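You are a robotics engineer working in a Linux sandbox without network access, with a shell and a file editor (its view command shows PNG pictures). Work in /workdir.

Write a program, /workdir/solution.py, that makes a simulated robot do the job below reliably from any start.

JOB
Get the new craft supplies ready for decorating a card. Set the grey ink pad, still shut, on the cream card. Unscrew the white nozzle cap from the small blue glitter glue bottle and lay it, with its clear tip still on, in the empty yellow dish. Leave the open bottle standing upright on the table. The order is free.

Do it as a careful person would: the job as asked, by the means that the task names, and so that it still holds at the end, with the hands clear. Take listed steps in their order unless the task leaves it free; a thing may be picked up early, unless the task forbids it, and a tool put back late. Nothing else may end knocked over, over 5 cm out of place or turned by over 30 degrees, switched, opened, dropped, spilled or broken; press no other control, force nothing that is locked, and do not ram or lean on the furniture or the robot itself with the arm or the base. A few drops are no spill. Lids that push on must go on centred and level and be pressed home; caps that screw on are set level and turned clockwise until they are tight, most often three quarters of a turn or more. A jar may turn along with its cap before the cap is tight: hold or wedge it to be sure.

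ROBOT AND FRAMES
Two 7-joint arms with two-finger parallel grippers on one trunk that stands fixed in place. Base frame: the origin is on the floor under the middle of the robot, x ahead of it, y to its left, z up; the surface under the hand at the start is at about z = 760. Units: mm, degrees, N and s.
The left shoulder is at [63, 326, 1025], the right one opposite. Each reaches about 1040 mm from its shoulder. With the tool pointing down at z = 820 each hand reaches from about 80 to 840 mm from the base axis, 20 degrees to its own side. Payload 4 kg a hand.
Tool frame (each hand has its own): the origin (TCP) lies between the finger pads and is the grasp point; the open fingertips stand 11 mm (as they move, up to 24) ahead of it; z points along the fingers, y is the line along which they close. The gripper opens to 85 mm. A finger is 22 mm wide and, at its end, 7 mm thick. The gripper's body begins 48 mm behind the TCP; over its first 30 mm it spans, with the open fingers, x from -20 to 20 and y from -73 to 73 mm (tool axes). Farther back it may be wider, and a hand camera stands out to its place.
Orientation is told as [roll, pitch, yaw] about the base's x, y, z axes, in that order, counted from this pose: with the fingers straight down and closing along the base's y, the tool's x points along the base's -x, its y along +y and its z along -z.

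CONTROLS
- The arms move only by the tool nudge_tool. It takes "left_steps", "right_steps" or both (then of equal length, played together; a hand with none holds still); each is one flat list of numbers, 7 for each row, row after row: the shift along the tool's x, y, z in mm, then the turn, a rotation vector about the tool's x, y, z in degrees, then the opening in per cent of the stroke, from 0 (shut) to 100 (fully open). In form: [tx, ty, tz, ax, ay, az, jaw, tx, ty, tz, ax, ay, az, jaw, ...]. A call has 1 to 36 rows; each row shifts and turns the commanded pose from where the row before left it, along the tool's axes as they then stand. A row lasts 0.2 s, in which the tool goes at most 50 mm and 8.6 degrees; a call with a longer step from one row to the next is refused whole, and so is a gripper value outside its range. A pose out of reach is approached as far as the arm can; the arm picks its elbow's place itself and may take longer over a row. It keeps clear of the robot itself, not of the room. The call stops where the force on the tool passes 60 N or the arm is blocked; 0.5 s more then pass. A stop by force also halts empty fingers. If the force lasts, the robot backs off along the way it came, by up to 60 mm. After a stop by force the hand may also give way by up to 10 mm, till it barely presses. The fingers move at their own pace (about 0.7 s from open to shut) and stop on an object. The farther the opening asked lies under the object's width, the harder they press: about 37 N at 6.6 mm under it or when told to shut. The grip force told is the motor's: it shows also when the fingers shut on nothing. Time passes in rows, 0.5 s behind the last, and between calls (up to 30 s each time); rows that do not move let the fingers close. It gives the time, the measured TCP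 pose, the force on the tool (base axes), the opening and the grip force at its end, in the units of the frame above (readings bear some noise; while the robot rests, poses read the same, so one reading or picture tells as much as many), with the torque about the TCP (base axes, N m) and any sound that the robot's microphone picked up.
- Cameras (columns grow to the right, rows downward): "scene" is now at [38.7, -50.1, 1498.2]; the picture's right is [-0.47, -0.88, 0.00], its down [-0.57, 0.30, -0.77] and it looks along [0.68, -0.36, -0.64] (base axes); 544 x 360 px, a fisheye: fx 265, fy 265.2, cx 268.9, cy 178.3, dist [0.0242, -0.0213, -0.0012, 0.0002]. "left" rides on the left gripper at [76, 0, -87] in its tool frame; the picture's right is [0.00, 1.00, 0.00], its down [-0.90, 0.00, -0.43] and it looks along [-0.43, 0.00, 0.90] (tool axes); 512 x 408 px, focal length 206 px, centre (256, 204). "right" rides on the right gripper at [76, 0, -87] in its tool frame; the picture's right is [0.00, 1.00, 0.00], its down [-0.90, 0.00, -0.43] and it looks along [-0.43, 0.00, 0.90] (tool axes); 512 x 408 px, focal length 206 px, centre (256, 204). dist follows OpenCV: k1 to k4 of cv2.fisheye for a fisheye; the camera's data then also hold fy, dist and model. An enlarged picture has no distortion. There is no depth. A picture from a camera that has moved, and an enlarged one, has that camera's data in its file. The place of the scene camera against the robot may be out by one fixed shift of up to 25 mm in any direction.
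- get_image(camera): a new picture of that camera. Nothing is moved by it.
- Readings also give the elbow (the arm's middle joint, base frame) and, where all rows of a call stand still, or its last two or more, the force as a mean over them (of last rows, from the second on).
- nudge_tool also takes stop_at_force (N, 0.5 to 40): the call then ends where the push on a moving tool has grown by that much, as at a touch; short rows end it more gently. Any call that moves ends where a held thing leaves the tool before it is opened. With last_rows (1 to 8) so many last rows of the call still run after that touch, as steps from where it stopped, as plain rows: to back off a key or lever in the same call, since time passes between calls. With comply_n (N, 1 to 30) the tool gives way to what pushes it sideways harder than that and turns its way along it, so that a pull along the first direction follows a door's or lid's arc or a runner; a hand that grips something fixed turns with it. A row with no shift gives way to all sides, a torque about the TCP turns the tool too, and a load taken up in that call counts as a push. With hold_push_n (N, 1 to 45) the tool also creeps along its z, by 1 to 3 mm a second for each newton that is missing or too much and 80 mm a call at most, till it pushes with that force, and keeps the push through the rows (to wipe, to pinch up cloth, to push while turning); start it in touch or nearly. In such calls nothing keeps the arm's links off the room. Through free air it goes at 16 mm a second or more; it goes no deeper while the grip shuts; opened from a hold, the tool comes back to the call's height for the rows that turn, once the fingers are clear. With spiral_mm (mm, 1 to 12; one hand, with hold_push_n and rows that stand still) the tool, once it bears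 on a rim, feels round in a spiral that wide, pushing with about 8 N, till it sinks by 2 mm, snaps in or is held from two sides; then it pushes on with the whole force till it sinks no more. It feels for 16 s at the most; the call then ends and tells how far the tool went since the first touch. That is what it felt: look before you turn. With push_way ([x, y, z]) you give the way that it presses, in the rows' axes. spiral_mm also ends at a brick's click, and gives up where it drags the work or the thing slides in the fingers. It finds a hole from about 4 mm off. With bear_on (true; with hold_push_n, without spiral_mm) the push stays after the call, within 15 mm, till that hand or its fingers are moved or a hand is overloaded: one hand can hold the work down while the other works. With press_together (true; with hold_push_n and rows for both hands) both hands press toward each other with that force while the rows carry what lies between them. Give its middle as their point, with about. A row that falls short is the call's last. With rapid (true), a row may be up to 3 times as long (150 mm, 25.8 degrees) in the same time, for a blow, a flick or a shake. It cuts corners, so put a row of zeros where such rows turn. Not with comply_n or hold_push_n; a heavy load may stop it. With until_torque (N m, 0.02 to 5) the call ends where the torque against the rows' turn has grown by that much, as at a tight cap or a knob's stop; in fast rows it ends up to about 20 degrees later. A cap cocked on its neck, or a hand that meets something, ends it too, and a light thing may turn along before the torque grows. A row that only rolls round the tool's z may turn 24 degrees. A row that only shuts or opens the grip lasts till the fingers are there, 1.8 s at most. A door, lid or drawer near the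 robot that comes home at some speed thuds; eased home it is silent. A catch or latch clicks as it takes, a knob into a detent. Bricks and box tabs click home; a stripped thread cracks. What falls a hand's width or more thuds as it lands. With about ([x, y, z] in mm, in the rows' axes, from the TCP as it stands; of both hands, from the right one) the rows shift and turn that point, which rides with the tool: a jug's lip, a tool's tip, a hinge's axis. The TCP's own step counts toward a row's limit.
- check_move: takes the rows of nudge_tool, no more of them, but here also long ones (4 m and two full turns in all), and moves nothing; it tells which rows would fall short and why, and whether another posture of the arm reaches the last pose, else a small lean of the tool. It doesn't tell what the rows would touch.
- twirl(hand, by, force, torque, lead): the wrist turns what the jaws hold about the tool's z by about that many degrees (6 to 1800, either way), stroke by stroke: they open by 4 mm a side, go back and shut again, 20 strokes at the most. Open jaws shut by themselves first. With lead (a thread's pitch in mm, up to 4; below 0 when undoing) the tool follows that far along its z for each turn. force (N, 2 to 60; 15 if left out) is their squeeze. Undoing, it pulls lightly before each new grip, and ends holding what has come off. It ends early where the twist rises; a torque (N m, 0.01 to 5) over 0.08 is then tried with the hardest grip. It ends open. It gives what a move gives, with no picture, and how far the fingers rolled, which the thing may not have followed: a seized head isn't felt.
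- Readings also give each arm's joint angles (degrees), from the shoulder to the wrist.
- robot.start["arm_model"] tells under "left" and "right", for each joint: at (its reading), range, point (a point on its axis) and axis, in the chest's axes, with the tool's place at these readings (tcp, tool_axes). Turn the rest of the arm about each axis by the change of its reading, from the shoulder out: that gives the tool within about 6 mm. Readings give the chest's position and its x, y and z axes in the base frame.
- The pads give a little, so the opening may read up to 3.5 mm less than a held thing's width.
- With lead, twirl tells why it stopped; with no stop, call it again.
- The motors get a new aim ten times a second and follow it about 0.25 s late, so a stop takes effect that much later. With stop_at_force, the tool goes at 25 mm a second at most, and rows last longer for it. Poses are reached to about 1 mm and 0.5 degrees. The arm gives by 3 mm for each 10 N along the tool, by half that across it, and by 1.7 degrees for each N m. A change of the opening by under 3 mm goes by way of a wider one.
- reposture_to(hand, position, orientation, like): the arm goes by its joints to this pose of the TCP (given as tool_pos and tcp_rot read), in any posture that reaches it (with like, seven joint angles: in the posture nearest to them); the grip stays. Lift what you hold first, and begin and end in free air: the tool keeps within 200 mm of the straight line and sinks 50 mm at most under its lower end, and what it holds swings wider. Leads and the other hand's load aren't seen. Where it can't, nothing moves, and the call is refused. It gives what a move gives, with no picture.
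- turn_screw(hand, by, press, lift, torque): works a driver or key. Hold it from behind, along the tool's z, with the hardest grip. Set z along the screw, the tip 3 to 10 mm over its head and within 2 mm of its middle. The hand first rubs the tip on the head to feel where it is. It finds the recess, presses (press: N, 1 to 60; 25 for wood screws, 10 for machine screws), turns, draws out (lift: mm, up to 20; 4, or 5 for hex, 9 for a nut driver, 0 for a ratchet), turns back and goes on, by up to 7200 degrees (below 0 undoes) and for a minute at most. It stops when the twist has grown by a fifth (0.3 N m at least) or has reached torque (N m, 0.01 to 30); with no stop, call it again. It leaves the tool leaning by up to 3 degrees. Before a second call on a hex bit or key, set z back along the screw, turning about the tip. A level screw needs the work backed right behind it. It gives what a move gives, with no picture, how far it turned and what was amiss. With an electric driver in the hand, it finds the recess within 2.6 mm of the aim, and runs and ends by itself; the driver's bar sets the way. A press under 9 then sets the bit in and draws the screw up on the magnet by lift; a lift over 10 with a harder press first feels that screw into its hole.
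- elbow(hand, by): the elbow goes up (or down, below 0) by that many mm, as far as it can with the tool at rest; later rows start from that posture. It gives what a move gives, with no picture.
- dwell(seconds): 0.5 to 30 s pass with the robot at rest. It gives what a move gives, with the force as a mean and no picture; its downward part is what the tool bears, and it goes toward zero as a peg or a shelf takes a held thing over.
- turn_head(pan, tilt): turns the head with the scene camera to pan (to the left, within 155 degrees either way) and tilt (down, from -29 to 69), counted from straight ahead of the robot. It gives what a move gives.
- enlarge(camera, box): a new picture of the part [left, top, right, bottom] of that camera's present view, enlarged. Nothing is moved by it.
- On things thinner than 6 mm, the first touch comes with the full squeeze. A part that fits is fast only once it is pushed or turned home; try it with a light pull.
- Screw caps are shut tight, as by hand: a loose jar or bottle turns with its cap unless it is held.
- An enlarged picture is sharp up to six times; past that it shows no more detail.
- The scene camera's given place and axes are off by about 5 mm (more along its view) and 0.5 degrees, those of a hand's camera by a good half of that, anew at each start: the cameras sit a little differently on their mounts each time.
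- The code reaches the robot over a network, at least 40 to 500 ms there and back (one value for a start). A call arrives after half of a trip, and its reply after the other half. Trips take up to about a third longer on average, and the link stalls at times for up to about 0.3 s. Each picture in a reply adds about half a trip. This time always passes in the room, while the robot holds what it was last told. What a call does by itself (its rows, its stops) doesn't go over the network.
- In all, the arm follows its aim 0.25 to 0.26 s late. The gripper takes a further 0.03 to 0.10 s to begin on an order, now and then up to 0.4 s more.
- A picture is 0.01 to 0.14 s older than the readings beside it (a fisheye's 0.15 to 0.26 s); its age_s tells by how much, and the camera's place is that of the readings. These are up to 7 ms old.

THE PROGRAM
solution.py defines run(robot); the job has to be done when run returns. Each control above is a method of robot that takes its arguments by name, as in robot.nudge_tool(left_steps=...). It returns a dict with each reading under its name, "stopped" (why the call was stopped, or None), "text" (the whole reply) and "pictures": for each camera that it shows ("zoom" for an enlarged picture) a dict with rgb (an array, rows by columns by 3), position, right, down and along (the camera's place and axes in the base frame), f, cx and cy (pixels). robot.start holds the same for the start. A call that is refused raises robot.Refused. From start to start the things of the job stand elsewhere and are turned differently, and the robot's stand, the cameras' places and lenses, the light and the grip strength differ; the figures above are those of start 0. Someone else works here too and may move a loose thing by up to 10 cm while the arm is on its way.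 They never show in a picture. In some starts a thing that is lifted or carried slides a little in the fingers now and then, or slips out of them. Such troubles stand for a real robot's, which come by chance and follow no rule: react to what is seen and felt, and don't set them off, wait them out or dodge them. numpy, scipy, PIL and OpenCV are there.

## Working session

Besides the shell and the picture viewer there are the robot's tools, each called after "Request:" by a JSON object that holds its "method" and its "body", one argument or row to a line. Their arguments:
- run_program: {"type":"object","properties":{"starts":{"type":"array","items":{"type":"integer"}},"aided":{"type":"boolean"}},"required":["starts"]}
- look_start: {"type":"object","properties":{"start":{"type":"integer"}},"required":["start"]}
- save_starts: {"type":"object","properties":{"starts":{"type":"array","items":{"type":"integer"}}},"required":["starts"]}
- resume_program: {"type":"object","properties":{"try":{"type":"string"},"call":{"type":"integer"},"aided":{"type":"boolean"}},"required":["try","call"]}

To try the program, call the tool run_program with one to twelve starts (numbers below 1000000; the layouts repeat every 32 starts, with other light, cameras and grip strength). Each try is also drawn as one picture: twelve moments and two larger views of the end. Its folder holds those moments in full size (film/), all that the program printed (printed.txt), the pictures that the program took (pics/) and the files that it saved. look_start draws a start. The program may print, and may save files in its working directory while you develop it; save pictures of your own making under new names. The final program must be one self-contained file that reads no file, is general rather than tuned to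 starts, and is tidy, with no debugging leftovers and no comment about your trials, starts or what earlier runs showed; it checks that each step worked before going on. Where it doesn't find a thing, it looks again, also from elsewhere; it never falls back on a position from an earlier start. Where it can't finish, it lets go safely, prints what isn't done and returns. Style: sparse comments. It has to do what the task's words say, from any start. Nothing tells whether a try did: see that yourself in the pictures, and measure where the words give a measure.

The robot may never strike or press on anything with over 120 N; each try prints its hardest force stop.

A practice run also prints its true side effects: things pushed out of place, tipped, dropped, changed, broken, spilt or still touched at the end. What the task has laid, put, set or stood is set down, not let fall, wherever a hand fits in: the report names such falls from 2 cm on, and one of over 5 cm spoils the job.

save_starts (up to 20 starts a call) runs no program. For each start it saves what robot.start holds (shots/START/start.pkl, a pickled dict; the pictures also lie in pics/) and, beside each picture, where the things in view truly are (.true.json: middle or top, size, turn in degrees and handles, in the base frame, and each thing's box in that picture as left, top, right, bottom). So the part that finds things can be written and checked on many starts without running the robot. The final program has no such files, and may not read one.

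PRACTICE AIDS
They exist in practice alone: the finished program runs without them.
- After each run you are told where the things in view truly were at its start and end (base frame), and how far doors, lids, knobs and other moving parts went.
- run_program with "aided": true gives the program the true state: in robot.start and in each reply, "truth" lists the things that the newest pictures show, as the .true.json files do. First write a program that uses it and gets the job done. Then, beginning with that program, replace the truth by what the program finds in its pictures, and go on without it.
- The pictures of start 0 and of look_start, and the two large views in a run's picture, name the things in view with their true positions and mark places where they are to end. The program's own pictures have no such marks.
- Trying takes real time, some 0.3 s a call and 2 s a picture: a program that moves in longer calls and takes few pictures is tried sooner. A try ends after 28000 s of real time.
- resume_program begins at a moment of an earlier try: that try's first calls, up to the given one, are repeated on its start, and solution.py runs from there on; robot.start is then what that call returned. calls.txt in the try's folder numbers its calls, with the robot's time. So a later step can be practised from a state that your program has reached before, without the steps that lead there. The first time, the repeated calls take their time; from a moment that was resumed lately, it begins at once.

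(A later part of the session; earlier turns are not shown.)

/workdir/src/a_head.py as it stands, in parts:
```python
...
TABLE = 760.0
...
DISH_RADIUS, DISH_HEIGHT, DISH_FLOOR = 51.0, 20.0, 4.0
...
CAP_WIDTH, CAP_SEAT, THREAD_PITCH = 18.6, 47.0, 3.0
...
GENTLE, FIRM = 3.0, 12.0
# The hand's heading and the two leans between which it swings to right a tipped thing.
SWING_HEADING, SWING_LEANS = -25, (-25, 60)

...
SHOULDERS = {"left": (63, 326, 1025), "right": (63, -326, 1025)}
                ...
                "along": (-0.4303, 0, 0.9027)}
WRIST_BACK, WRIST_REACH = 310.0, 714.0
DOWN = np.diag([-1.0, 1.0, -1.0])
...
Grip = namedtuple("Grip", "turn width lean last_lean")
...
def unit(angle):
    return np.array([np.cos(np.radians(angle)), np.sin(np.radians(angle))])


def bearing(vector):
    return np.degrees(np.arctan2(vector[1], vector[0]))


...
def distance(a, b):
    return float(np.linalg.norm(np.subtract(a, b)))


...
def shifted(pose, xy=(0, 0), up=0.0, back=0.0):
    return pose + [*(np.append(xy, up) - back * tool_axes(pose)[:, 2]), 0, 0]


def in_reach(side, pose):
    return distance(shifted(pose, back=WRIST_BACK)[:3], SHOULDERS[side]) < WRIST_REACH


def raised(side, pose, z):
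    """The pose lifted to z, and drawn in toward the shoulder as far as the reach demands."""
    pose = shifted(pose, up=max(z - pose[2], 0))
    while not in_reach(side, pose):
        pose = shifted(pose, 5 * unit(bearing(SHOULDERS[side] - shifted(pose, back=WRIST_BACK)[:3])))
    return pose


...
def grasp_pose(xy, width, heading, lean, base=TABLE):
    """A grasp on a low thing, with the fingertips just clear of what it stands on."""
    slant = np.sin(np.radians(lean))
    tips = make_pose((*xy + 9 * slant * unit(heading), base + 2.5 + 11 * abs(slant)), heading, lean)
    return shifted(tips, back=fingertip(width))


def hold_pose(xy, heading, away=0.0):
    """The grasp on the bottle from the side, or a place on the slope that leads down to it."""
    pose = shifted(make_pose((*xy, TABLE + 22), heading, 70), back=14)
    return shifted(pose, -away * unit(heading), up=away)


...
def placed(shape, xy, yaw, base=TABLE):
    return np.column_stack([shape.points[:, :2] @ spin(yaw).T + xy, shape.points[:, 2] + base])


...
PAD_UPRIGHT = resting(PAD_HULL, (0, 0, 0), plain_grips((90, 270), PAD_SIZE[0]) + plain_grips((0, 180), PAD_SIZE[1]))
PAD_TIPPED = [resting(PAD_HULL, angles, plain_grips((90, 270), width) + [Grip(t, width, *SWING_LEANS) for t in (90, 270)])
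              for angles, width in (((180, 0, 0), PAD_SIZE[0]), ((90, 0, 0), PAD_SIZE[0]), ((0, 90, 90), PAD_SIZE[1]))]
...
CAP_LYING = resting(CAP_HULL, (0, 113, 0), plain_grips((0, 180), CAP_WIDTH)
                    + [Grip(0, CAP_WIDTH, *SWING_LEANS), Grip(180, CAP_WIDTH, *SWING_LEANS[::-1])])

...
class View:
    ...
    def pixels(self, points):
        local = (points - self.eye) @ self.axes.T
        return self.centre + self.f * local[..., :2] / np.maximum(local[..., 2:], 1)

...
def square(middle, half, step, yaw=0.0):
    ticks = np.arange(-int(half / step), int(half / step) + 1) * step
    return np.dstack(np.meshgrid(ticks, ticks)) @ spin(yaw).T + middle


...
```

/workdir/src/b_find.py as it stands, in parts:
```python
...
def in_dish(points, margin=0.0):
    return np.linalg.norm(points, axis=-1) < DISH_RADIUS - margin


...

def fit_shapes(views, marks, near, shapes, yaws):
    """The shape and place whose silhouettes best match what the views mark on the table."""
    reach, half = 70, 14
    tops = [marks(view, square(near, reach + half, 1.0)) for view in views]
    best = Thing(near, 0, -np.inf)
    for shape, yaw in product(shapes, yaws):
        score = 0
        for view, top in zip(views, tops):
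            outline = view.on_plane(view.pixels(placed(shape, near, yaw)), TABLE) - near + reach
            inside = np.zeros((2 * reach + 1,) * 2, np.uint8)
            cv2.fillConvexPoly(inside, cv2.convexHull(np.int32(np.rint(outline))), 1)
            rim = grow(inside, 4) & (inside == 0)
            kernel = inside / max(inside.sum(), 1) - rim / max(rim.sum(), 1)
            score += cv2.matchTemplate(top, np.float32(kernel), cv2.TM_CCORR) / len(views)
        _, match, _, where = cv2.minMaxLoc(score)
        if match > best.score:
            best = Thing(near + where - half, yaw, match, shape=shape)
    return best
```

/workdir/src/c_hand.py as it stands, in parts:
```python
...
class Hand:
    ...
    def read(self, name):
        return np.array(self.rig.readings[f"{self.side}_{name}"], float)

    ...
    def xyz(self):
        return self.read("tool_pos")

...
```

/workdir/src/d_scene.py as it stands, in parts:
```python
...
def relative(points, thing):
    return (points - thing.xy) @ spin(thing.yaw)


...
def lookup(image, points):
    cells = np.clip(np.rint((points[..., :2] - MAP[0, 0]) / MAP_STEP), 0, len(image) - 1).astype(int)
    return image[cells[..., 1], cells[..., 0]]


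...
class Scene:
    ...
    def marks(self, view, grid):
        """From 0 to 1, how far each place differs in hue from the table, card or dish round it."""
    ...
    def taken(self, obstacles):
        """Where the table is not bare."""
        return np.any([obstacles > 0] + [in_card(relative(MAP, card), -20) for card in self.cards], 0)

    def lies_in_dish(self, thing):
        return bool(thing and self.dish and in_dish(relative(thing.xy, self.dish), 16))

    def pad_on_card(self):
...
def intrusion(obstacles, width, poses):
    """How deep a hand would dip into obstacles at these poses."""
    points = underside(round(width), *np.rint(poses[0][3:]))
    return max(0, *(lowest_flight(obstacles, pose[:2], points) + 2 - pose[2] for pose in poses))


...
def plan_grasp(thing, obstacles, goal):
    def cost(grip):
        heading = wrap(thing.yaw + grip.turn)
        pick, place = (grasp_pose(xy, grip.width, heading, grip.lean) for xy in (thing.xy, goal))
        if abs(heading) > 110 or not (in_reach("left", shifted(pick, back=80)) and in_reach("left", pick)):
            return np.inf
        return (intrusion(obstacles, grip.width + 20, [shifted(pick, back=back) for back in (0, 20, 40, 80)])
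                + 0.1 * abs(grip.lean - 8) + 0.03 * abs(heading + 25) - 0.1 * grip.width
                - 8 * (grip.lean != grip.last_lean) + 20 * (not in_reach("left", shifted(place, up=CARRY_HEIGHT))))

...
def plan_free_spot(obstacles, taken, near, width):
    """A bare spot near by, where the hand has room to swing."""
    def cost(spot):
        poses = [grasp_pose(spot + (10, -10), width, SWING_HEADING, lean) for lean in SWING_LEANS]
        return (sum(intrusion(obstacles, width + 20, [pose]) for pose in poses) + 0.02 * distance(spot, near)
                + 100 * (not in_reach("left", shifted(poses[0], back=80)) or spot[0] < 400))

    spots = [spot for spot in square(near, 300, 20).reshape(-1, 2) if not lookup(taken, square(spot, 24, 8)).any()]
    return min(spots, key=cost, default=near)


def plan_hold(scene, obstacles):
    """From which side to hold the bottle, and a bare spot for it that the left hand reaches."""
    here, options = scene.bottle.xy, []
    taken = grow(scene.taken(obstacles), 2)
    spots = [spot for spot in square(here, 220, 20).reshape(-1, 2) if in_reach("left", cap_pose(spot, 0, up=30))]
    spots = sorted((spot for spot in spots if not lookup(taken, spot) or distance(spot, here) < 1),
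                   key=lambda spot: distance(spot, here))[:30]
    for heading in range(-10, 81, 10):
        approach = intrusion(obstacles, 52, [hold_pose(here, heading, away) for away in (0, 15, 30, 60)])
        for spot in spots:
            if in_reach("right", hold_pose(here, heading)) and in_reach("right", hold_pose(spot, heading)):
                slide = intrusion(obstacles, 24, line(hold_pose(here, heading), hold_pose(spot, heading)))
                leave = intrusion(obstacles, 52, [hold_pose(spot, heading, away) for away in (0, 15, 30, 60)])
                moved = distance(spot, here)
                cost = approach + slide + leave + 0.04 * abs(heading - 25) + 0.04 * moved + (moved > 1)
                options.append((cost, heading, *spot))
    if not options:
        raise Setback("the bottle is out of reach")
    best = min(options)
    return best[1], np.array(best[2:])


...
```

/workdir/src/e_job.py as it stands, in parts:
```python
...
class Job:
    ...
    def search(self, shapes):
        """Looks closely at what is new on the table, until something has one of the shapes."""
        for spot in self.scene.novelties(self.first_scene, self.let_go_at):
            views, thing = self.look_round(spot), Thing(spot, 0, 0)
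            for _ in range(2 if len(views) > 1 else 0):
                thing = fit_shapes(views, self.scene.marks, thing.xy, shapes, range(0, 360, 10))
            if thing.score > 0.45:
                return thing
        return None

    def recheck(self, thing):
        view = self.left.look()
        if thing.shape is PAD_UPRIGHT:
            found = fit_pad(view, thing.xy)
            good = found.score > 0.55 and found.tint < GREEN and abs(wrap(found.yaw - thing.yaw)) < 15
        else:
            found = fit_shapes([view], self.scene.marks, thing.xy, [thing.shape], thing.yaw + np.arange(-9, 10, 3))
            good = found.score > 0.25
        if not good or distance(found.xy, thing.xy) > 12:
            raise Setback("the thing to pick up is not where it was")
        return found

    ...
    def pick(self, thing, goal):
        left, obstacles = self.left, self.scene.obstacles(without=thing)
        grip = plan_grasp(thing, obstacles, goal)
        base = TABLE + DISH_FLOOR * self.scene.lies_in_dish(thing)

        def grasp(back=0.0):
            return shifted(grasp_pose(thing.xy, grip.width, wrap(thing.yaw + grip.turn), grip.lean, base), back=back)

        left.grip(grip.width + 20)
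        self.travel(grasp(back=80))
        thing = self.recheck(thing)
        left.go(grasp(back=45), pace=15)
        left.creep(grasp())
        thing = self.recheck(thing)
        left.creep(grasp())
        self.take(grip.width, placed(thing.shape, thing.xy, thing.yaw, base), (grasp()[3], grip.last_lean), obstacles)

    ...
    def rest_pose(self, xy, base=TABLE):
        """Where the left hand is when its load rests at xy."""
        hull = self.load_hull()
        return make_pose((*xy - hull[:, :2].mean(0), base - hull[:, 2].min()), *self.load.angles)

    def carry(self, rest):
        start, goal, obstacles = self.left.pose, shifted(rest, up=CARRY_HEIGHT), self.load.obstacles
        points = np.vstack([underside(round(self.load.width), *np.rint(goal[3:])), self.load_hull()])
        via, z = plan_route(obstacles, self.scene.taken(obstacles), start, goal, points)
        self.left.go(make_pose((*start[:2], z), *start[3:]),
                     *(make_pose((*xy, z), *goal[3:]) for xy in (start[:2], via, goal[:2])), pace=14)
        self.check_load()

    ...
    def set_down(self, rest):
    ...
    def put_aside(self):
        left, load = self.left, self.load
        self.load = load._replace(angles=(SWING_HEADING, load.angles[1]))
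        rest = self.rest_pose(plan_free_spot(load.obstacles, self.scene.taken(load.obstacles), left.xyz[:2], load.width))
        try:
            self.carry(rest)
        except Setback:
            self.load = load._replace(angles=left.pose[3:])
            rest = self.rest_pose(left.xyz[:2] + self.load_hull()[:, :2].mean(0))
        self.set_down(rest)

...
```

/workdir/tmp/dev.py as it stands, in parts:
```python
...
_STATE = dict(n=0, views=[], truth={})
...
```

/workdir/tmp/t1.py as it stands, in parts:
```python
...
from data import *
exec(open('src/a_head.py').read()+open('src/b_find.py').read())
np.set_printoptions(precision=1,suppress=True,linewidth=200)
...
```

View /workdir/tmp/a.png

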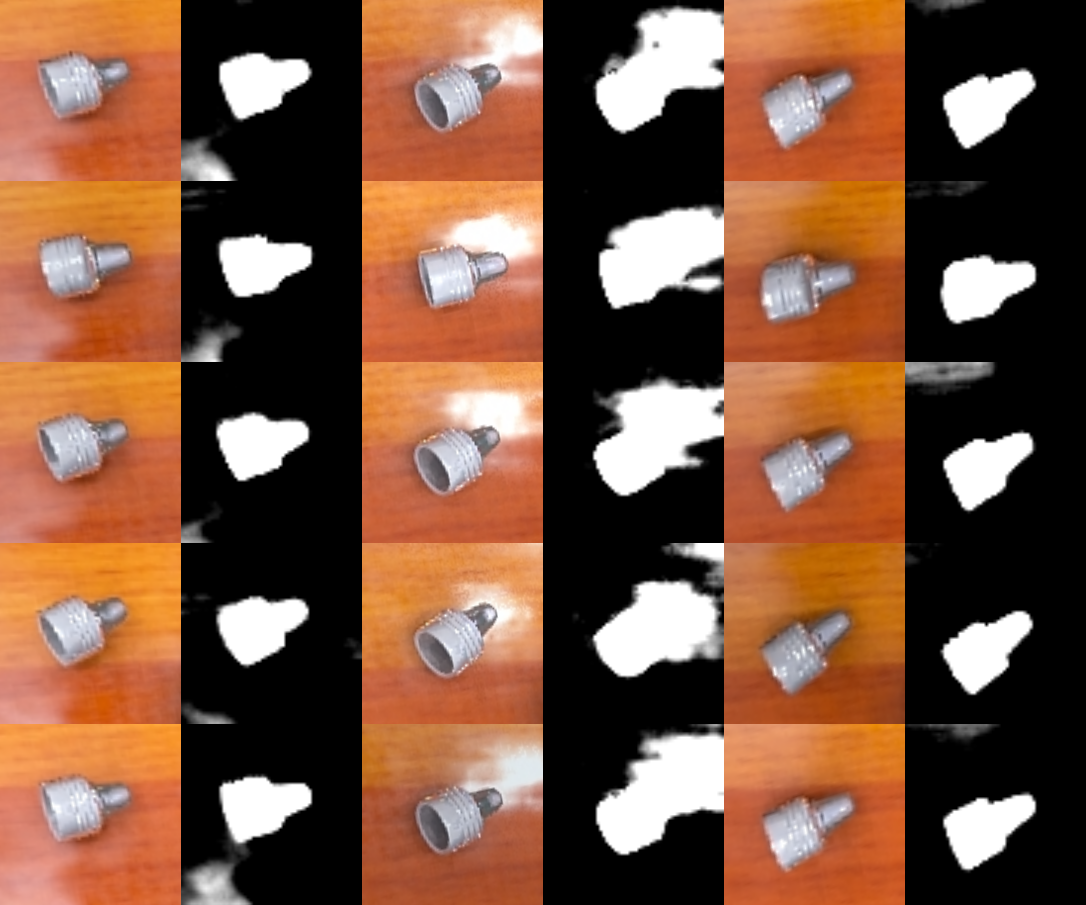

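```bash
cd /workdir && python - <<'E'
def sub(p,*pairs):
    s=open(p).read()
    for a,b in pairs:
        assert s.count(a)==1,(p,a,s.count(a))
        s=s.replace(a,b)
    open(p,'w').write(s)
sub('src/a_head.py',
('''# The hand's heading and the two leans between which it swings to right a tipped thing.
SWING_HEADING, SWING_LEANS = -25, (-25, 60)''','''# The two leans between which the hand swings to right a tipped thing.
SWING = (-28, 62)'''),
('WRIST_BACK, WRIST_REACH = 310.0, 714.0','WRIST_BACK, WRIST_NEAR, WRIST_FAR = 310.0, 280.0, 714.0'),
('''def in_reach(side, pose):
    return distance(shifted(pose, back=WRIST_BACK)[:3], SHOULDERS[side]) < WRIST_REACH
''','''def to_shoulder(side, pose):
    return SHOULDERS[side] - shifted(pose, back=WRIST_BACK)[:3]


def in_reach(side, *poses):
    return all(WRIST_NEAR < np.linalg.norm(to_shoulder(side, pose)) < WRIST_FAR for pose in poses)
'''),
('''    while not in_reach(side, pose):
        pose = shifted(pose, 5 * unit(bearing(SHOULDERS[side] - shifted(pose, back=WRIST_BACK)[:3])))''',
'''    while np.linalg.norm(to_shoulder(side, pose)) > WRIST_FAR:
        pose = shifted(pose, 5 * unit(bearing(to_shoulder(side, pose))))'''),
('Grip(t, width, *SWING_LEANS)','Grip(t, width, *SWING)'),
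('[Grip(0, CAP_WIDTH, *SWING_LEANS), Grip(180, CAP_WIDTH, *SWING_LEANS[::-1])]','[Grip(0, CAP_WIDTH, *SWING), Grip(180, CAP_WIDTH, *SWING[::-1])]'),
)
sub('src/b_find.py',
('def fit_shapes(views, marks, near, shapes, yaws):','def fit_shapes(views, scene, near, shapes, yaws):'),
('tops = [marks(view,','tops = [scene.marks(view,'),
('view.pixels(placed(shape, near, yaw))','view.pixels(placed(shape, near, yaw, scene.floor(near)))'),
)
sub('src/d_scene.py',
('''    def lies_in_dish(self, thing):
        return bool(thing and self.dish and in_dish(relative(thing.xy, self.dish), 16))
''','''    def floor(self, xy):
        return TABLE + DISH_FLOOR * bool(self.dish and in_dish(relative(xy, self.dish), 16))

    def lies_in_dish(self, thing):
        return bool(thing) and self.floor(thing.xy) > TABLE
'''),
('not (in_reach("left", shifted(pick, back=80)) and in_reach("left", pick)):','not in_reach("left", pick, shifted(pick, back=80)):'),
('''    """A bare spot near by, where the hand has room to swing."""
    def cost(spot):
        poses = [grasp_pose(spot + (10, -10), width, SWING_HEADING, lean) for lean in SWING_LEANS]
        return (sum(intrusion(obstacles, width + 20, [pose]) for pose in poses) + 0.02 * distance(spot, near)
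                + 100 * (not in_reach("left", shifted(poses[0], back=80)) or spot[0] < 400))

    spots = [spot for spot in square(near, 300, 20).reshape(-1, 2) if not lookup(taken, square(spot, 24, 8)).any()]
    return min(spots, key=cost, default=near)
''','''    """A bare spot near by and a heading, at which the hand has room to swing."""
    def cost(option):
        spot, heading = option
        poses = [grasp_pose(spot + 10 * unit(heading), width, heading, lean) for lean in SWING]
        return (sum(intrusion(obstacles, width + 20, [pose]) for pose in poses) + 0.02 * distance(spot, near)
                + 100 * (not in_reach("left", *(shifted(pose, back=90) for pose in poses)) or spot[0] < 400))

    spots = [spot for spot in square(near, 300, 20).reshape(-1, 2) if not lookup(taken, square(spot, 24, 8)).any()]
    return min(product(spots or [near], (-55, -80, -30)), key=cost)
'''),
('if in_reach("right", hold_pose(here, heading)) and in_reach("right", hold_pose(spot, heading)):','if in_reach("right", hold_pose(here, heading), hold_pose(spot, heading)):'),
)
sub('src/e_job.py',
('fit_shapes(views, self.scene.marks,','fit_shapes(views, self.scene,'),
('fit_shapes([view], self.scene.marks,','fit_shapes([view], self.scene,'),
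('base = TABLE + DISH_FLOOR * self.scene.lies_in_dish(thing)','base = self.scene.floor(thing.xy)'),
('''        self.load = load._replace(angles=(SWING_HEADING, load.angles[1]))
        rest = self.rest_pose(plan_free_spot(load.obstacles, self.scene.taken(load.obstacles), left.xyz[:2], load.width))
''','''        spot, heading = plan_free_spot(load.obstacles, self.scene.taken(load.obstacles), left.xyz[:2], load.width)
        self.load = load._replace(angles=(heading, load.angles[1]))
        rest = self.rest_pose(spot)
'''),
)
E
cat > tmp/exp2.py <<'E'

# dev: tip the pad on purpose once, and lay the cap on its side once
_move_pad, _lay = Job.move_pad, Job.lay_cap
def _variant(self): return int(round(self.first_scene.card.xy[0] / 2 + self.first_scene.dish.xy[1] / 2)) % 3
def _mp(self):
    if not _STATE.get("tipped") and EXP_PAD:
        _STATE["tipped"] = True
        pad = self.scene.pad
        self.pick(pad, pad.xy)
        self.load = self.load._replace(angles=(self.load.angles[0], self.load.angles[1] + 60 if self.load.angles[1] < 5 else -28))
        if self.load.angles[1] < 0 and self.left.pose[4] < 25:
            self.load = self.load._replace(angles=(self.load.angles[0], 70))
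        return self.put_aside()
    _move_pad(self)
def _lc(self):
    if not _STATE.get("dropped"):
        _STATE["dropped"] = True
        v = EXP_WHERE if EXP_WHERE is not None else _variant(self)
        print("variant", v)
        self.load = self.load._replace(angles=(-60, 55))
        if v == 0: return self.put_aside()
        rest = self.rest_pose(self.scene.dish.xy, TABLE + 22) if v == 1 else self.rest_pose(self.scene.card.xy + 42 * unit(self.scene.card.yaw + 90), TABLE + 22)
        self.carry(rest)
        return self.set_down(rest)
    _lay(self)
Job.move_pad, Job.lay_cap = _mp, _lc
EXP_PAD, EXP_WHERE = False, None
E
./build.sh tmp/dev.py tmp/exp2.py; grep -h "survey>travel" runs/016_start38/dev.txt | cut -c1-200 | sed 's/.*J//' | cut -c1-40
```

```text
1279 solution.py
 [-14, 17, -30, 96, 8, 70, -17]
 [-14, 16, -28, 96, 8, 70, -16]
 [-10, 16, -24, 96, 7, 69, -15] [card bl
 [-41, 36, -81, 95, 36, 81, -45]
 [-37, 59, -108, 96, -124, -102, 112]
 [-20, 17, -37, 98, 11, 69, -20]
 [-38, 58, -106, 96, -125, -100, 114]
 [-17, 17, -34, 96, 10, 70, -19]
 [-37, 58, -107, 96, -124, -101, 113]
 [-17, 17, -33, 97, 10, 69, -18]
```

Request:
{"method": "run_program", "body": {
  "starts": [38,40,41,42,43],
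  "aided": true
}}

```text
start 38: the program ran to its end; ended at 490 s after 276 calls; force stops 0; side effects: none; picture: runs/017_start38/film.png
truly, at the start (base frame, mm): ink pad middle [680.0, -17.0, 769.0], turned -108.0 degrees; card blank middle [550.0, -102.0, 760.0], turned -110.0 degrees; glitter glue bottle middle [739.0, 2.0, 787.0], turned -32.0 degrees; sorting dish top [412.0, -2.0, 764.0], turned -174.0 degrees; beaded stick pin middle [568.0, 177.0, 812.0], turned -90.0 degrees; beaded stick pin middle [568.0, 207.0, 812.0], turned -90.0 degrees; beaded stick pin middle [568.0, 147.0, 812.0], turned -90.0 degrees; stick pin stand middle [552.0, 162.0, 780.0], turned -90.0 degrees; rubber stamp middle [545.0, 275.0, 774.0], turned -84.0 degrees; ink pad lid middle [430.0, -200.0, 777.0], turned -90.0 degrees; flower charm middle [637.0, 202.0, 766.0], turned -61.0 degrees; rubber stamp middle [549.0, 323.0, 774.0], turned -98.0 degrees; tassel chain middle [557.0, -206.0, 764.0], turned to 0.0 degrees (shut 0.0, open 75.0); tassel chain middle [555.0, -226.0, 764.0], turned to 0.0 degrees (shut 0.0, open 75.0); tassel chain middle [559.0, -215.0, 764.0], turned to 0.0 degrees (shut 0.0, open 75.0); tassel pack lid middle [572.0, -237.0, 769.0], turned to -0.0 degrees (shut 0.0, open 168.0)
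truly, at the end (base frame, mm): ink pad middle [553.0, -101.0, 770.0], turned -107.0 degrees; card blank middle [550.0, -102.0, 760.0], turned -110.0 degrees; glitter glue bottle middle [681.0, 2.0, 787.0], turned -32.0 degrees; sorting dish top [412.0, -2.0, 764.0], turned -174.0 degrees; tip cap middle [415.0, -4.0, 784.0], turned -128.0 degrees; nozzle cap middle [415.0, -4.0, 775.0], turned -128.0 degrees; sorting dish middle [412.0, -2.0, 770.0], turned -174.0 degrees; ink pad lid middle [430.0, -200.0, 777.0], turned -90.0 degrees; ink pad middle [430.0, -200.0, 769.0], turned -90.0 degrees; charm stand middle [558.0, -420.0, 826.0], turned -90.0 degrees; tassel pack lid middle [572.0, -237.0, 769.0], turned to -0.0 degrees (shut 0.0, open 168.0); bag clasp middle [614.0, -322.0, 761.0], turned -115.0 degrees; tassel pack middle [590.0, -236.0, 762.0], turned -93.0 degrees; stick pin stand middle [552.0, 162.0, 780.0], turned -90.0 degrees; stick pin blank middle [631.0, 115.0, 763.0], turned -81.0 degrees; resin bottle cap middle [565.0, -610.0, 833.0], turned -90.0 degrees
truly, parts that move: tassel chain turns from 0 (shut) to 75 (open) degrees: 0 at the start, 0 to 0 on the way, 0 at the end; tassel chain turns from 0 (shut) to 75 (open) degrees: 0 at the start, 0 to 0 on the way, 0 at the end; tassel chain turns from 0 (shut) to 75 (open) degrees: 0 at the start, 0 to 0 on the way, 0 at the end; tassel pack lid turns from 0 (shut) to 168 (open) degrees: -0 at the start, -0 to -0 on the way, -0 at the end; tassel chain turns from 0 (shut) to 75 (open) degrees: 0 at the start, 0 to 0 on the way, 0 at the end; tassel chain turns from 0 (shut) to 75 (open) degrees: 0 at the start, 0 to 0 on the way, 0 at the end; tassel chain turns from 0 (shut) to 75 (open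) degrees: 0 at the start, 0 to 0 on the way, 0 at the end; tassel chain turns from 0 (shut) to 75 (open) degrees: 0 at the start, 0 to 0 on the way, 0 at the end
variant 2
Done.

start 40: the program ran to its end; ended at 458 s after 246 calls; force stops 0; side effects: none; picture: runs/017_start40/film.png
truly, at the start (base frame, mm): ink pad middle [730.0, 33.0, 769.0], turned -108.0 degrees; card blank middle [482.0, -9.0, 760.0], turned -126.0 degrees; glitter glue bottle middle [789.0, 52.0, 787.0], turned -32.0 degrees; sorting dish top [464.0, 97.0, 764.0], turned 47.0 degrees; ink pad lid middle [480.0, -150.0, 777.0], turned -90.0 degrees; ink pad middle [480.0, -150.0, 769.0], turned -90.0 degrees; beaded stick pin middle [618.0, 197.0, 812.0], turned -90.0 degrees; beaded stick pin middle [617.0, 227.0, 812.0], turned -90.0 degrees; beaded stick pin middle [618.0, 257.0, 812.0], turned -90.0 degrees; tassel chain middle [606.0, -213.0, 764.0], turned to 0.0 degrees (shut 0.0, open 75.0); tassel pack lid middle [622.0, -187.0, 769.0], turned to -0.0 degrees (shut 0.0, open 168.0); tassel chain middle [626.0, -186.0, 764.0], turned to 0.0 degrees (shut 0.0, open 75.0); tassel chain middle [627.0, -195.0, 764.0], turned to 0.0 degrees (shut 0.0, open 75.0); tassel chain middle [621.0, -223.0, 764.0], turned to 0.0 degrees (shut 0.0, open 75.0); tassel chain middle [625.0, -214.0, 764.0], turned to 0.0 degrees (shut 0.0, open 75.0); bag clasp middle [599.0, -265.0, 761.0], turned -78.0 degrees
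truly, at the end (base frame, mm): ink pad middle [489.0, -14.0, 770.0], turned -108.0 degrees; card blank middle [482.0, -9.0, 760.0], turned -126.0 degrees; glitter glue bottle middle [690.0, 53.0, 787.0], turned -33.0 degrees; sorting dish top [464.0, 97.0, 764.0], turned 47.0 degrees; tip cap middle [464.0, 95.0, 784.0], turned 56.0 degrees; ink pad lid middle [489.0, -14.0, 778.0], turned -108.0 degrees; nozzle cap middle [464.0, 95.0, 776.0], turned 56.0 degrees; sorting dish middle [464.0, 97.0, 771.0], turned 47.0 degrees; ink pad lid middle [480.0, -150.0, 777.0], turned -90.0 degrees; ink pad middle [480.0, -150.0, 769.0], turned -90.0 degrees; charm stand middle [608.0, -370.0, 826.0], turned -90.0 degrees; stick pin stand middle [602.0, 212.0, 780.0], turned -90.0 degrees; bag clasp middle [664.0, -272.0, 761.0], turned -115.0 degrees; bag clasp middle [599.0, -265.0, 761.0], turned -78.0 degrees; tassel chain middle [621.0, -223.0, 764.0], turned to 0.0 degrees (shut 0.0, open 75.0); tassel chain middle [603.0, -222.0, 764.0], turned to 0.0 degrees (shut 0.0, open 75.0)
truly, parts that move: tassel chain turns from 0 (shut) to 75 (open) degrees: 0 at the start, 0 to 0 on the way, 0 at the end; tassel pack lid turns from 0 (shut) to 168 (open) degrees: -0 at the start, -0 to -0 on the way, -0 at the end; tassel chain turns from 0 (shut) to 75 (open) degrees: 0 at the start, 0 to 0 on the way, 0 at the end; tassel chain turns from 0 (shut) to 75 (open) degrees: 0 at the start, 0 to 0 on the way, 0 at the end; tassel chain turns from 0 (shut) to 75 (open) degrees: 0 at the start, 0 to 0 on the way, 0 at the end; tassel chain turns from 0 (shut) to 75 (open) degrees: 0 at the start, 0 to 0 on the way, 0 at the end; tassel chain turns from 0 (shut) to 75 (open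) degrees: 0 at the start, 0 to 0 on the way, 0 at the end; clasp gate turns from 0 (shut) to 32 (open) degrees: -0 at the start, -0 to -0 on the way, -0 at the end
variant 1
Setback: the place is out of reach.
Done.

start 41: the program ran to its end; ended at 520 s after 280 calls; force stops 0; side effects: none; picture: runs/017_start41/film.png
truly, at the start (base frame, mm): ink pad middle [680.0, 33.0, 769.0], turned -108.0 degrees; card blank middle [523.0, 31.0, 760.0], turned 82.0 degrees; glitter glue bottle middle [739.0, 52.0, 787.0], turned -32.0 degrees; sorting dish top [350.0, 70.0, 764.0], turned -16.0 degrees; ink pad lid middle [430.0, -150.0, 777.0], turned -90.0 degrees; beaded stick pin middle [568.0, 257.0, 812.0], turned -90.0 degrees; beaded stick pin middle [567.0, 227.0, 812.0], turned -90.0 degrees; ink pad middle [430.0, -150.0, 769.0], turned -90.0 degrees; beaded stick pin middle [568.0, 197.0, 812.0], turned -90.0 degrees; tassel pack lid middle [572.0, -187.0, 769.0], turned to -0.0 degrees (shut 0.0, open 168.0); tassel chain middle [577.0, -166.0, 764.0], turned to 0.0 degrees (shut 0.0, open 75.0); tassel chain middle [575.0, -214.0, 764.0], turned to 0.0 degrees (shut 0.0, open 75.0); rubber stamp middle [545.0, 325.0, 774.0], turned -84.0 degrees; tassel pack middle [590.0, -186.0, 762.0], turned -93.0 degrees; bag clasp middle [549.0, -265.0, 761.0], turned -78.0 degrees; rubber stamp middle [549.0, 373.0, 774.0], turned -98.0 degrees
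truly, at the end (base frame, mm): card blank middle [523.0, 31.0, 760.0], turned 82.0 degrees; glitter glue bottle middle [694.0, 73.0, 787.0], turned -34.0 degrees; sorting dish top [350.0, 70.0, 764.0], turned -16.0 degrees; tip cap middle [350.0, 72.0, 784.0], turned -90.0 degrees; nozzle cap middle [350.0, 72.0, 775.0], turned -90.0 degrees; sorting dish middle [350.0, 70.0, 770.0], turned -16.0 degrees; ink pad lid middle [430.0, -150.0, 777.0], turned -90.0 degrees; ink pad middle [430.0, -150.0, 769.0], turned -90.0 degrees; charm stand middle [558.0, -370.0, 826.0], turned -90.0 degrees; bag clasp middle [614.0, -272.0, 761.0], turned -115.0 degrees; stick pin stand middle [552.0, 212.0, 780.0], turned -90.0 degrees; tassel pack lid middle [572.0, -187.0, 769.0], turned to -0.0 degrees (shut 0.0, open 168.0); tassel pack middle [590.0, -186.0, 762.0], turned -93.0 degrees; UV resin bottle middle [565.0, -560.0, 801.0], turned -90.0 degrees; plastic shopping bag middle [899.0, -323.0, 769.0]; rubber stamp middle [545.0, 325.0, 774.0], turned -84.0 degrees
truly, parts that move: tassel pack lid turns from 0 (shut) to 168 (open) degrees: -0 at the start, -0 to -0 on the way, -0 at the end; tassel chain turns from 0 (shut) to 75 (open) degrees: 0 at the start, 0 to 0 on the way, 0 at the end; tassel chain turns from 0 (shut) to 75 (open) degrees: 0 at the start, 0 to 0 on the way, 0 at the end; tassel chain turns from 0 (shut) to 75 (open) degrees: 0 at the start, 0 to 0 on the way, 0 at the end; tassel chain turns from 0 (shut) to 75 (open) degrees: 0 at the start, 0 to 0 on the way, 0 at the end; tassel chain turns from 0 (shut) to 75 (open) degrees: 0 at the start, 0 to 0 on the way, 0 at the end; clasp swivel turns from 0 (shut) to 360 (open) degrees: 0 at the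 start, 0 to 0 on the way, 0 at the end; tassel chain turns from 0 (shut) to 75 (open) degrees: 0 at the start, 0 to 0 on the way, 0 at the end
variant 2
Setback: the fingers, 24 mm apart, have no hold of the thing.
Done.

start 42: the program ran to its end; ended at 886 s after 382 calls; force stops 0; side effects: none; picture: runs/017_start42/film.png
truly, at the start (base frame, mm): ink pad middle [630.0, 33.0, 769.0], turned -108.0 degrees; card blank middle [508.0, 12.0, 760.0], turned -92.0 degrees; glitter glue bottle middle [689.0, 52.0, 787.0], turned -32.0 degrees; sorting dish top [299.0, 181.0, 764.0], turned 23.0 degrees; tassel pack lid middle [522.0, -187.0, 769.0], turned to -0.0 degrees (shut 0.0, open 168.0); beaded stick pin middle [518.0, 197.0, 812.0], turned -90.0 degrees; beaded stick pin middle [518.0, 227.0, 812.0], turned -90.0 degrees; tassel chain middle [508.0, -195.0, 764.0], turned to 0.0 degrees (shut 0.0, open 75.0); tassel chain middle [506.0, -213.0, 764.0], turned to 0.0 degrees (shut 0.0, open 75.0); tassel chain middle [523.0, -205.0, 764.0], turned to 0.0 degrees (shut 0.0, open 75.0); tassel chain middle [527.0, -196.0, 764.0], turned to 0.0 degrees (shut 0.0, open 75.0); tassel chain middle [505.0, -176.0, 764.0], turned to 0.0 degrees (shut 0.0, open 75.0); tassel chain middle [526.0, -186.0, 764.0], turned to 0.0 degrees (shut 0.0, open 75.0); tassel chain middle [503.0, -222.0, 764.0], turned to 0.0 degrees (shut 0.0, open 75.0); tassel chain middle [525.0, -214.0, 764.0], turned to 0.0 degrees (shut 0.0, open 75.0); tassel chain middle [524.0, -177.0, 764.0], turned to 0.0 degrees (shut 0.0, open 75.0)
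truly, at the end (base frame, mm): card blank middle [508.0, 12.0, 760.0], turned -92.0 degrees; glitter glue bottle middle [689.0, 52.0, 787.0], turned -31.0 degrees; sorting dish top [299.0, 181.0, 764.0], turned 23.0 degrees; tip cap middle [415.0, 339.0, 780.0], turned 147.0 degrees; nozzle cap middle [415.0, 339.0, 771.0], turned 147.0 degrees; beaded stick pin middle [518.0, 257.0, 812.0], turned -90.0 degrees; rubber stamp middle [495.0, 325.0, 774.0], turned -84.0 degrees; stick pin stand middle [502.0, 212.0, 780.0], turned -90.0 degrees; rubber stamp middle [499.0, 373.0, 774.0], turned -98.0 degrees; sorting dish middle [299.0, 181.0, 770.0], turned 23.0 degrees; rubber stamp middle [495.0, 421.0, 774.0], turned -87.0 degrees; charm dish middle [605.0, 262.0, 770.0], turned -90.0 degrees; card blank middle [615.0, 390.0, 760.0], turned -94.0 degrees; charm stand middle [508.0, -370.0, 826.0], turned -90.0 degrees; ink pad lid middle [509.0, 11.0, 778.0], turned -108.0 degrees; resin bottle cap middle [515.0, -560.0, 833.0], turned -90.0 degrees
truly, parts that move: tassel pack lid turns from 0 (shut) to 168 (open) degrees: -0 at the start, -0 to -0 on the way, -0 at the end; tassel chain turns from 0 (shut) to 75 (open) degrees: 0 at the start, 0 to 0 on the way, 0 at the end; tassel chain turns from 0 (shut) to 75 (open) degrees: 0 at the start, 0 to 0 on the way, 0 at the end; tassel chain turns from 0 (shut) to 75 (open) degrees: 0 at the start, 0 to 0 on the way, 0 at the end; tassel chain turns from 0 (shut) to 75 (open) degrees: 0 at the start, 0 to 0 on the way, 0 at the end; tassel chain turns from 0 (shut) to 75 (open) degrees: 0 at the start, 0 to 0 on the way, 0 at the end; tassel chain turns from 0 (shut) to 75 (open) degrees: 0 at the start, 0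 to 0 on the way, 0 at the end; tassel chain turns from 0 (shut) to 75 (open) degrees: 0 at the start, 0 to 0 on the way, 0 at the end
variant 0
Setback: the left hand did not get there: out of reach.
Setback: the place to set it down is not where it was.
Setback: the place to set it down is not where it was.
Setback: the place to set it down is not where it was.
Setback: the place to set it down is not where it was.
Setback: the place to set it down is not where it was.
Setback: the place to set it down is not where it was.
Not done: the cap is not in the yellow dish.

start 43: the program ran to its end; ended at 1018 s after 450 calls; force stops 0; side effects: none; picture: runs/017_start43/film.png
truly, at the start (base frame, mm): ink pad middle [630.0, 83.0, 769.0], turned -108.0 degrees; card blank middle [374.0, 98.0, 760.0], turned -125.0 degrees; glitter glue bottle middle [689.0, 102.0, 787.0], turned -32.0 degrees; sorting dish top [269.0, 101.0, 764.0], turned 24.0 degrees; beaded stick pin middle [518.0, 307.0, 812.0], turned -90.0 degrees; beaded stick pin middle [517.0, 277.0, 812.0], turned -90.0 degrees; beaded stick pin middle [518.0, 247.0, 812.0], turned -90.0 degrees; rubber stamp middle [495.0, 375.0, 774.0], turned -84.0 degrees; rubber stamp middle [499.0, 423.0, 774.0], turned -98.0 degrees; rubber stamp middle [495.0, 471.0, 774.0], turned -87.0 degrees; leaf charm middle [594.0, 332.0, 765.0], turned -151.0 degrees; flower charm middle [587.0, 302.0, 766.0], turned -61.0 degrees; ink pad lid middle [380.0, -100.0, 777.0], turned -90.0 degrees; charm dish middle [605.0, 312.0, 770.0], turned -90.0 degrees; stick pin stand middle [502.0, 262.0, 780.0], turned -90.0 degrees; star charm middle [623.0, 322.0, 765.0], turned 119.0 degrees
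truly, at the end (base frame, mm): ink pad middle [375.0, 100.0, 770.0], turned -108.0 degrees; card blank middle [374.0, 98.0, 760.0], turned -125.0 degrees; glitter glue bottle middle [688.0, 102.0, 787.0], turned -31.0 degrees; sorting dish top [269.0, 101.0, 764.0], turned 23.0 degrees; ink pad lid middle [380.0, -100.0, 777.0], turned -90.0 degrees; ink pad middle [380.0, -100.0, 769.0], turned -90.0 degrees; tip cap middle [426.0, -37.0, 780.0], turned -170.0 degrees; nozzle cap middle [426.0, -37.0, 771.0], turned -170.0 degrees; tassel chain middle [507.0, -106.0, 764.0], turned to 0.0 degrees (shut 0.0, open 75.0); tassel chain middle [505.0, -126.0, 764.0], turned to 0.0 degrees (shut 0.0, open 75.0); tassel chain middle [509.0, -115.0, 764.0], turned to 0.0 degrees (shut 0.0, open 75.0); tassel chain middle [511.0, -97.0, 764.0], turned to 0.0 degrees (shut 0.0, open 75.0); tassel chain middle [507.0, -135.0, 764.0], turned to 0.0 degrees (shut 0.0, open 75.0); tassel chain middle [508.0, -145.0, 764.0], turned to 0.0 degrees (shut 0.0, open 75.0); tassel chain middle [505.0, -154.0, 764.0], turned to 0.0 degrees (shut 0.0, open 75.0); tassel pack lid middle [522.0, -137.0, 769.0], turned to -0.0 degrees (shut 0.0, open 168.0)
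truly, parts that move: tassel chain turns from 0 (shut) to 75 (open) degrees: 0 at the start, 0 to 0 on the way, 0 at the end; tassel chain turns from 0 (shut) to 75 (open) degrees: 0 at the start, 0 to 0 on the way, 0 at the end; tassel chain turns from 0 (shut) to 75 (open) degrees: 0 at the start, 0 to 0 on the way, 0 at the end; tassel pack lid turns from 0 (shut) to 168 (open) degrees: -0 at the start, -0 to -0 on the way, -0 at the end; tassel chain turns from 0 (shut) to 75 (open) degrees: 0 at the start, 0 to 0 on the way, 0 at the end; tassel chain turns from 0 (shut) to 75 (open) degrees: 0 at the start, 0 to 0 on the way, 0 at the end; tassel chain turns from 0 (shut) to 75 (open) degrees: 0 at the start, 0 to 0 on the way, 0 at the end; tassel chain turns from 0 (shut) to 75 (open) degrees: 0 at the start, 0 to 0 on the way, 0 at the end
variant 1
Setback: the place is out of reach.
Setback: the place to set it down is not where it was.
Setback: the place to set it down is not where it was.
Setback: the place to set it down is not where it was.
Setback: the place to set it down is not where it was.
Setback: the fingers, 19 mm apart, have no hold of the thing.
Setback: the place to set it down is not where it was.
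Not done: the cap is not in the yellow dish.
```

```bash
cd /workdir && for s in 42 43; do echo == $s; grep -nE "SETBACK|deliver" runs/017_start$s/dev.txt | sed -E 's/ F .* w / w /; s/\[tip cap[^]]*\][^]]*\]//' | cut -c1-190 | sed -n 8,30p; done; grep -B3 -A1 SETBACK runs/017_start41/dev.txt | cut -c1-250;  grep -B3 -A1 "SETBACK the left" runs/017_start42/dev.txt | cut -c1-250; grep -B6 -A1 "SETBACK the fing" runs/017_start43/dev.txt | cut -c1-250
```

```text
== 42
151:SETBACK the left hand did not get there: out of reach
187:174 lay_cap>deliver>carry l t399.7 p 356.0,162.6,822.5 r 0.1,12.2,159.7 w 18.4 g 12.4 J [19, 23, -15, 135, 38, 14, -49]  [nozzle cap [360, 161, 806] y91.0 t0]
188:175 lay_cap>deliver>look l
189:SETBACK the place to set it down is not where it was
227:208 lay_cap>deliver>carry l t476.6 p 353.7,160.7,820.7 r 0.0,12.0,159.7 w 18.5 g 15.7 J [9, 25, -30, 135, 56, 18, -68]  [nozzle cap [357, 159, 805] y34.0 t1]
228:209 lay_cap>deliver>look l
229:SETBACK the place to set it down is not where it was
266:241 lay_cap>deliver>carry l t554.5 p 356.2,159.0,821.8 r -0.4,11.8,160.2 w 18.2 g 12.2 J [12, 25, -26, 134, 52, 18, -64]
267:242 lay_cap>deliver>look l
268:SETBACK the place to set it down is not where it was
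305:274 lay_cap>deliver>carry l t627.5 p 354.4,160.7,821.5 r 0.2,12.0,159.7 w 18.8 g 16.6 J [5, 27, -35, 135, 60, 21, -71]
306:275 lay_cap>deliver>look l
307:SETBACK the place to set it down is not where it was
343:306 lay_cap>deliver>carry l t705.8 p 356.5,160.5,822.6 r 0.2,12.1,160.0 w 18.7 g 16.0 J [12, 24, -26, 135, 50, 17, -62]
344:307 lay_cap>deliver>look l
345:SETBACK the place to set it down is not where it was
383:340 lay_cap>deliver>carry l t787.1 p 354.8,158.9,821.6 r 0.1,12.0,160.2 w 18.7 g 15.4 J [16, 24, -20, 135, 45, 15, -57]
384:341 lay_cap>deliver>look l
385:SETBACK the place to set it down is not where it was
== 43
108:SETBACK the place is out of reach
188:175 lay_cap>deliver>carry l t396.0 p 324.5,83.0,823.3 r 0.0,12.1,159.9 w 18.5 g 10.9 J [32, 25, -20, 130, 45, 20, -71]  [nozzle cap [327, 82, 807] y55.0 t1]
189:176 lay_cap>deliver>look l
190:SETBACK the place to set it down is not where it was
229:210 lay_cap>deliver>carry l t475.4 p 325.8,81.7,823.1 r 0.1,11.9,160.1 w 19.0 g 14.3 J [26, 27, -28, 130, 51, 23, -77]
230:211 lay_cap>deliver>look l
231:SETBACK the place to set it down is not where it was
270:245 lay_cap>deliver>carry l t552.1 p 327.4,84.3,823.8 r -0.1,12.0,159.9 w 18.7 g 14.0 J [22, 28, -33, 130, 56, 26, -81]  [nozzle cap [330, 83, 807] y-3.0 t0]
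271:246 lay_cap>deliver>look l
272:SETBACK the place to set it down is not where it was
312:281 lay_cap>deliver>carry l t633.1 p 326.4,86.8,821.7 r 0.4,12.1,159.9 w 17.8 g 13.6 J [19, 29, -36, 131, 60, 26, -85]
313:282 lay_cap>deliver>look l
314:SETBACK the place to set it down is not where it was
351:314 lay_cap>deliver>carry l t708.6 p 324.7,82.4,823.8 r 0.0,11.6,159.9 w 18.8 g 0.0 J [18, 30, -39, 129, 58, 29, -84]
352:SETBACK the fingers, 19 mm apart, have no hold of the thing
461:408 lay_cap>deliver>carry l t924.7 p 325.9,82.8,821.5 r 0.0,12.3,159.7 w 18.9 g 13.5 J [33, 26, -19, 131, 45, 20, -71]
462:409 lay_cap>deliver>look l  [nozzle cap [329, 81, 805] y-111.0 t0]
463:SETBACK the place to set it down is not where it was
156 tip_back>pick>creep l t296.7 p 689.5,78.8,786.6 r 0.3,42.2,120.0 F -0.1,0.5,0.9 T 0.0 w 38.3 g 0.0 J [-20, 68, -52, 87, 39, 16, 28]
157 tip_back>pick>creep l t297.6 p 690.5,78.1,787.9 r -0.4,41.9,119.6 F -0.4,-0.1,0.3 T -0.01 w 38.3 g 0.1 J [-19, 68, -52, 87, 39, 16, 28]
158 tip_back>pick>take>grip l t298.8 p 690.4,78.1,787.7 r -0.3,41.9,119.6 F 0.1,-0.4,0.2 T 0.02 w 23.9 g 30.5 J [-19, 68, -52, 87, 39, 16, 28] [glitter glue bottle [694, 73, 788] y-34.0 t0]
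SETBACK the fingers, 24 mm apart, have no hold of the thing
159 stand_back>grip l t299.9 p 690.4,78.1,787.7 r -0.3,41.9,119.6 F -0.1,0.7,-0.3 T 0.02 w 38.0 g 0.1 J [-19, 68, -52, 87, 39, 16, 28]
141 tip_back>put_aside>set_down>feel l t327.3 p 410.4,119.6,808.6 r 0.0,35.1,150.9 F 0.2,0.7,0.4 T 0.01 w 19.0 g 15.6 J [-14, 77, -86, 145, 120, 85, -106] [tip cap [429, 109, 803] y60.0 t50]
142 tip_back>put_aside>set_down>grip l t328.7 p 410.8,119.9,808.6 r 0.0,35.1,150.5 F -1.4,-0.1,0.4 T 0.01 w 35.2 g 0.1 J [-15, 77, -86, 145, 120, 85, -106] [tip cap [485, 76, 780] y55.0 t0] [nozzle cap [485, 76, 771] y55.0 t0]
143 tip_back>put_aside>set_down l t329.9 p 408.4,120.9,815.6 r -0.2,34.4,150.3 F 1.1,0.8,0.3 T 0.01 w 35.2 g 0.1 J [-15, 74, -86, 145, 118, 83, -106]
SETBACK the left hand did not get there: out of reach
144 stand_back>feel l t331.8 p 403.8,123.3,826.0 r 0.0,34.1,150.5 F 0.0,-0.2,-1.1 T 0.0 w 35.2 g 0.0 J [-16, 70, -86, 145, 115, 79, -107]
310 fetch_cap>pick>creep l t698.5 p 466.9,-11.4,787.6 r 0.0,12.1,139.9 F 0.5,0.4,0.3 T -0.04 w 39.2 g 0.2 J [13, 51, -44, 101, 58, 40, -47]
311 fetch_cap>pick>recheck>look l
FIT 1 near 469.0,-14.0 -> 469.0,-13.0 29 0.78 [3]
312 fetch_cap>pick>creep l t700.4 p 466.4,-11.6,787.9 r 0.1,12.0,149.5 F 0.1,0.0,0.2 T 0.0 w 39.2 g 0.1 J [15, 50, -42, 100, 58, 40, -58]
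313 fetch_cap>pick>take>grip l t702.4 p 466.4,-11.6,788.0 r 0.0,12.0,149.4 F 0.4,0.7,0.0 T 0.02 w 18.8 g 14.5 J [15, 50, -42, 100, 58, 40, -58]
314 lay_cap>deliver>carry l t708.6 p 324.7,82.4,823.8 r 0.0,11.6,159.9 F -0.4,0.3,0.0 T -0.01 w 18.8 g 0.0 J [18, 30, -39, 129, 58, 29, -84]
SETBACK the fingers, 19 mm apart, have no hold of the thing
315 stand_back>feel l t710.4 p 321.8,83.9,838.1 r -0.1,11.6,159.9 F 0.0,0.1,-0.7 T -0.01 w 18.8 g 14.3 J [16, 28, -42, 129, 54, 31, -80] [tip cap [325, 83, 830] y-32.0 t1] [nozzle cap [325, 83, 822] y-32.0 t1]
```

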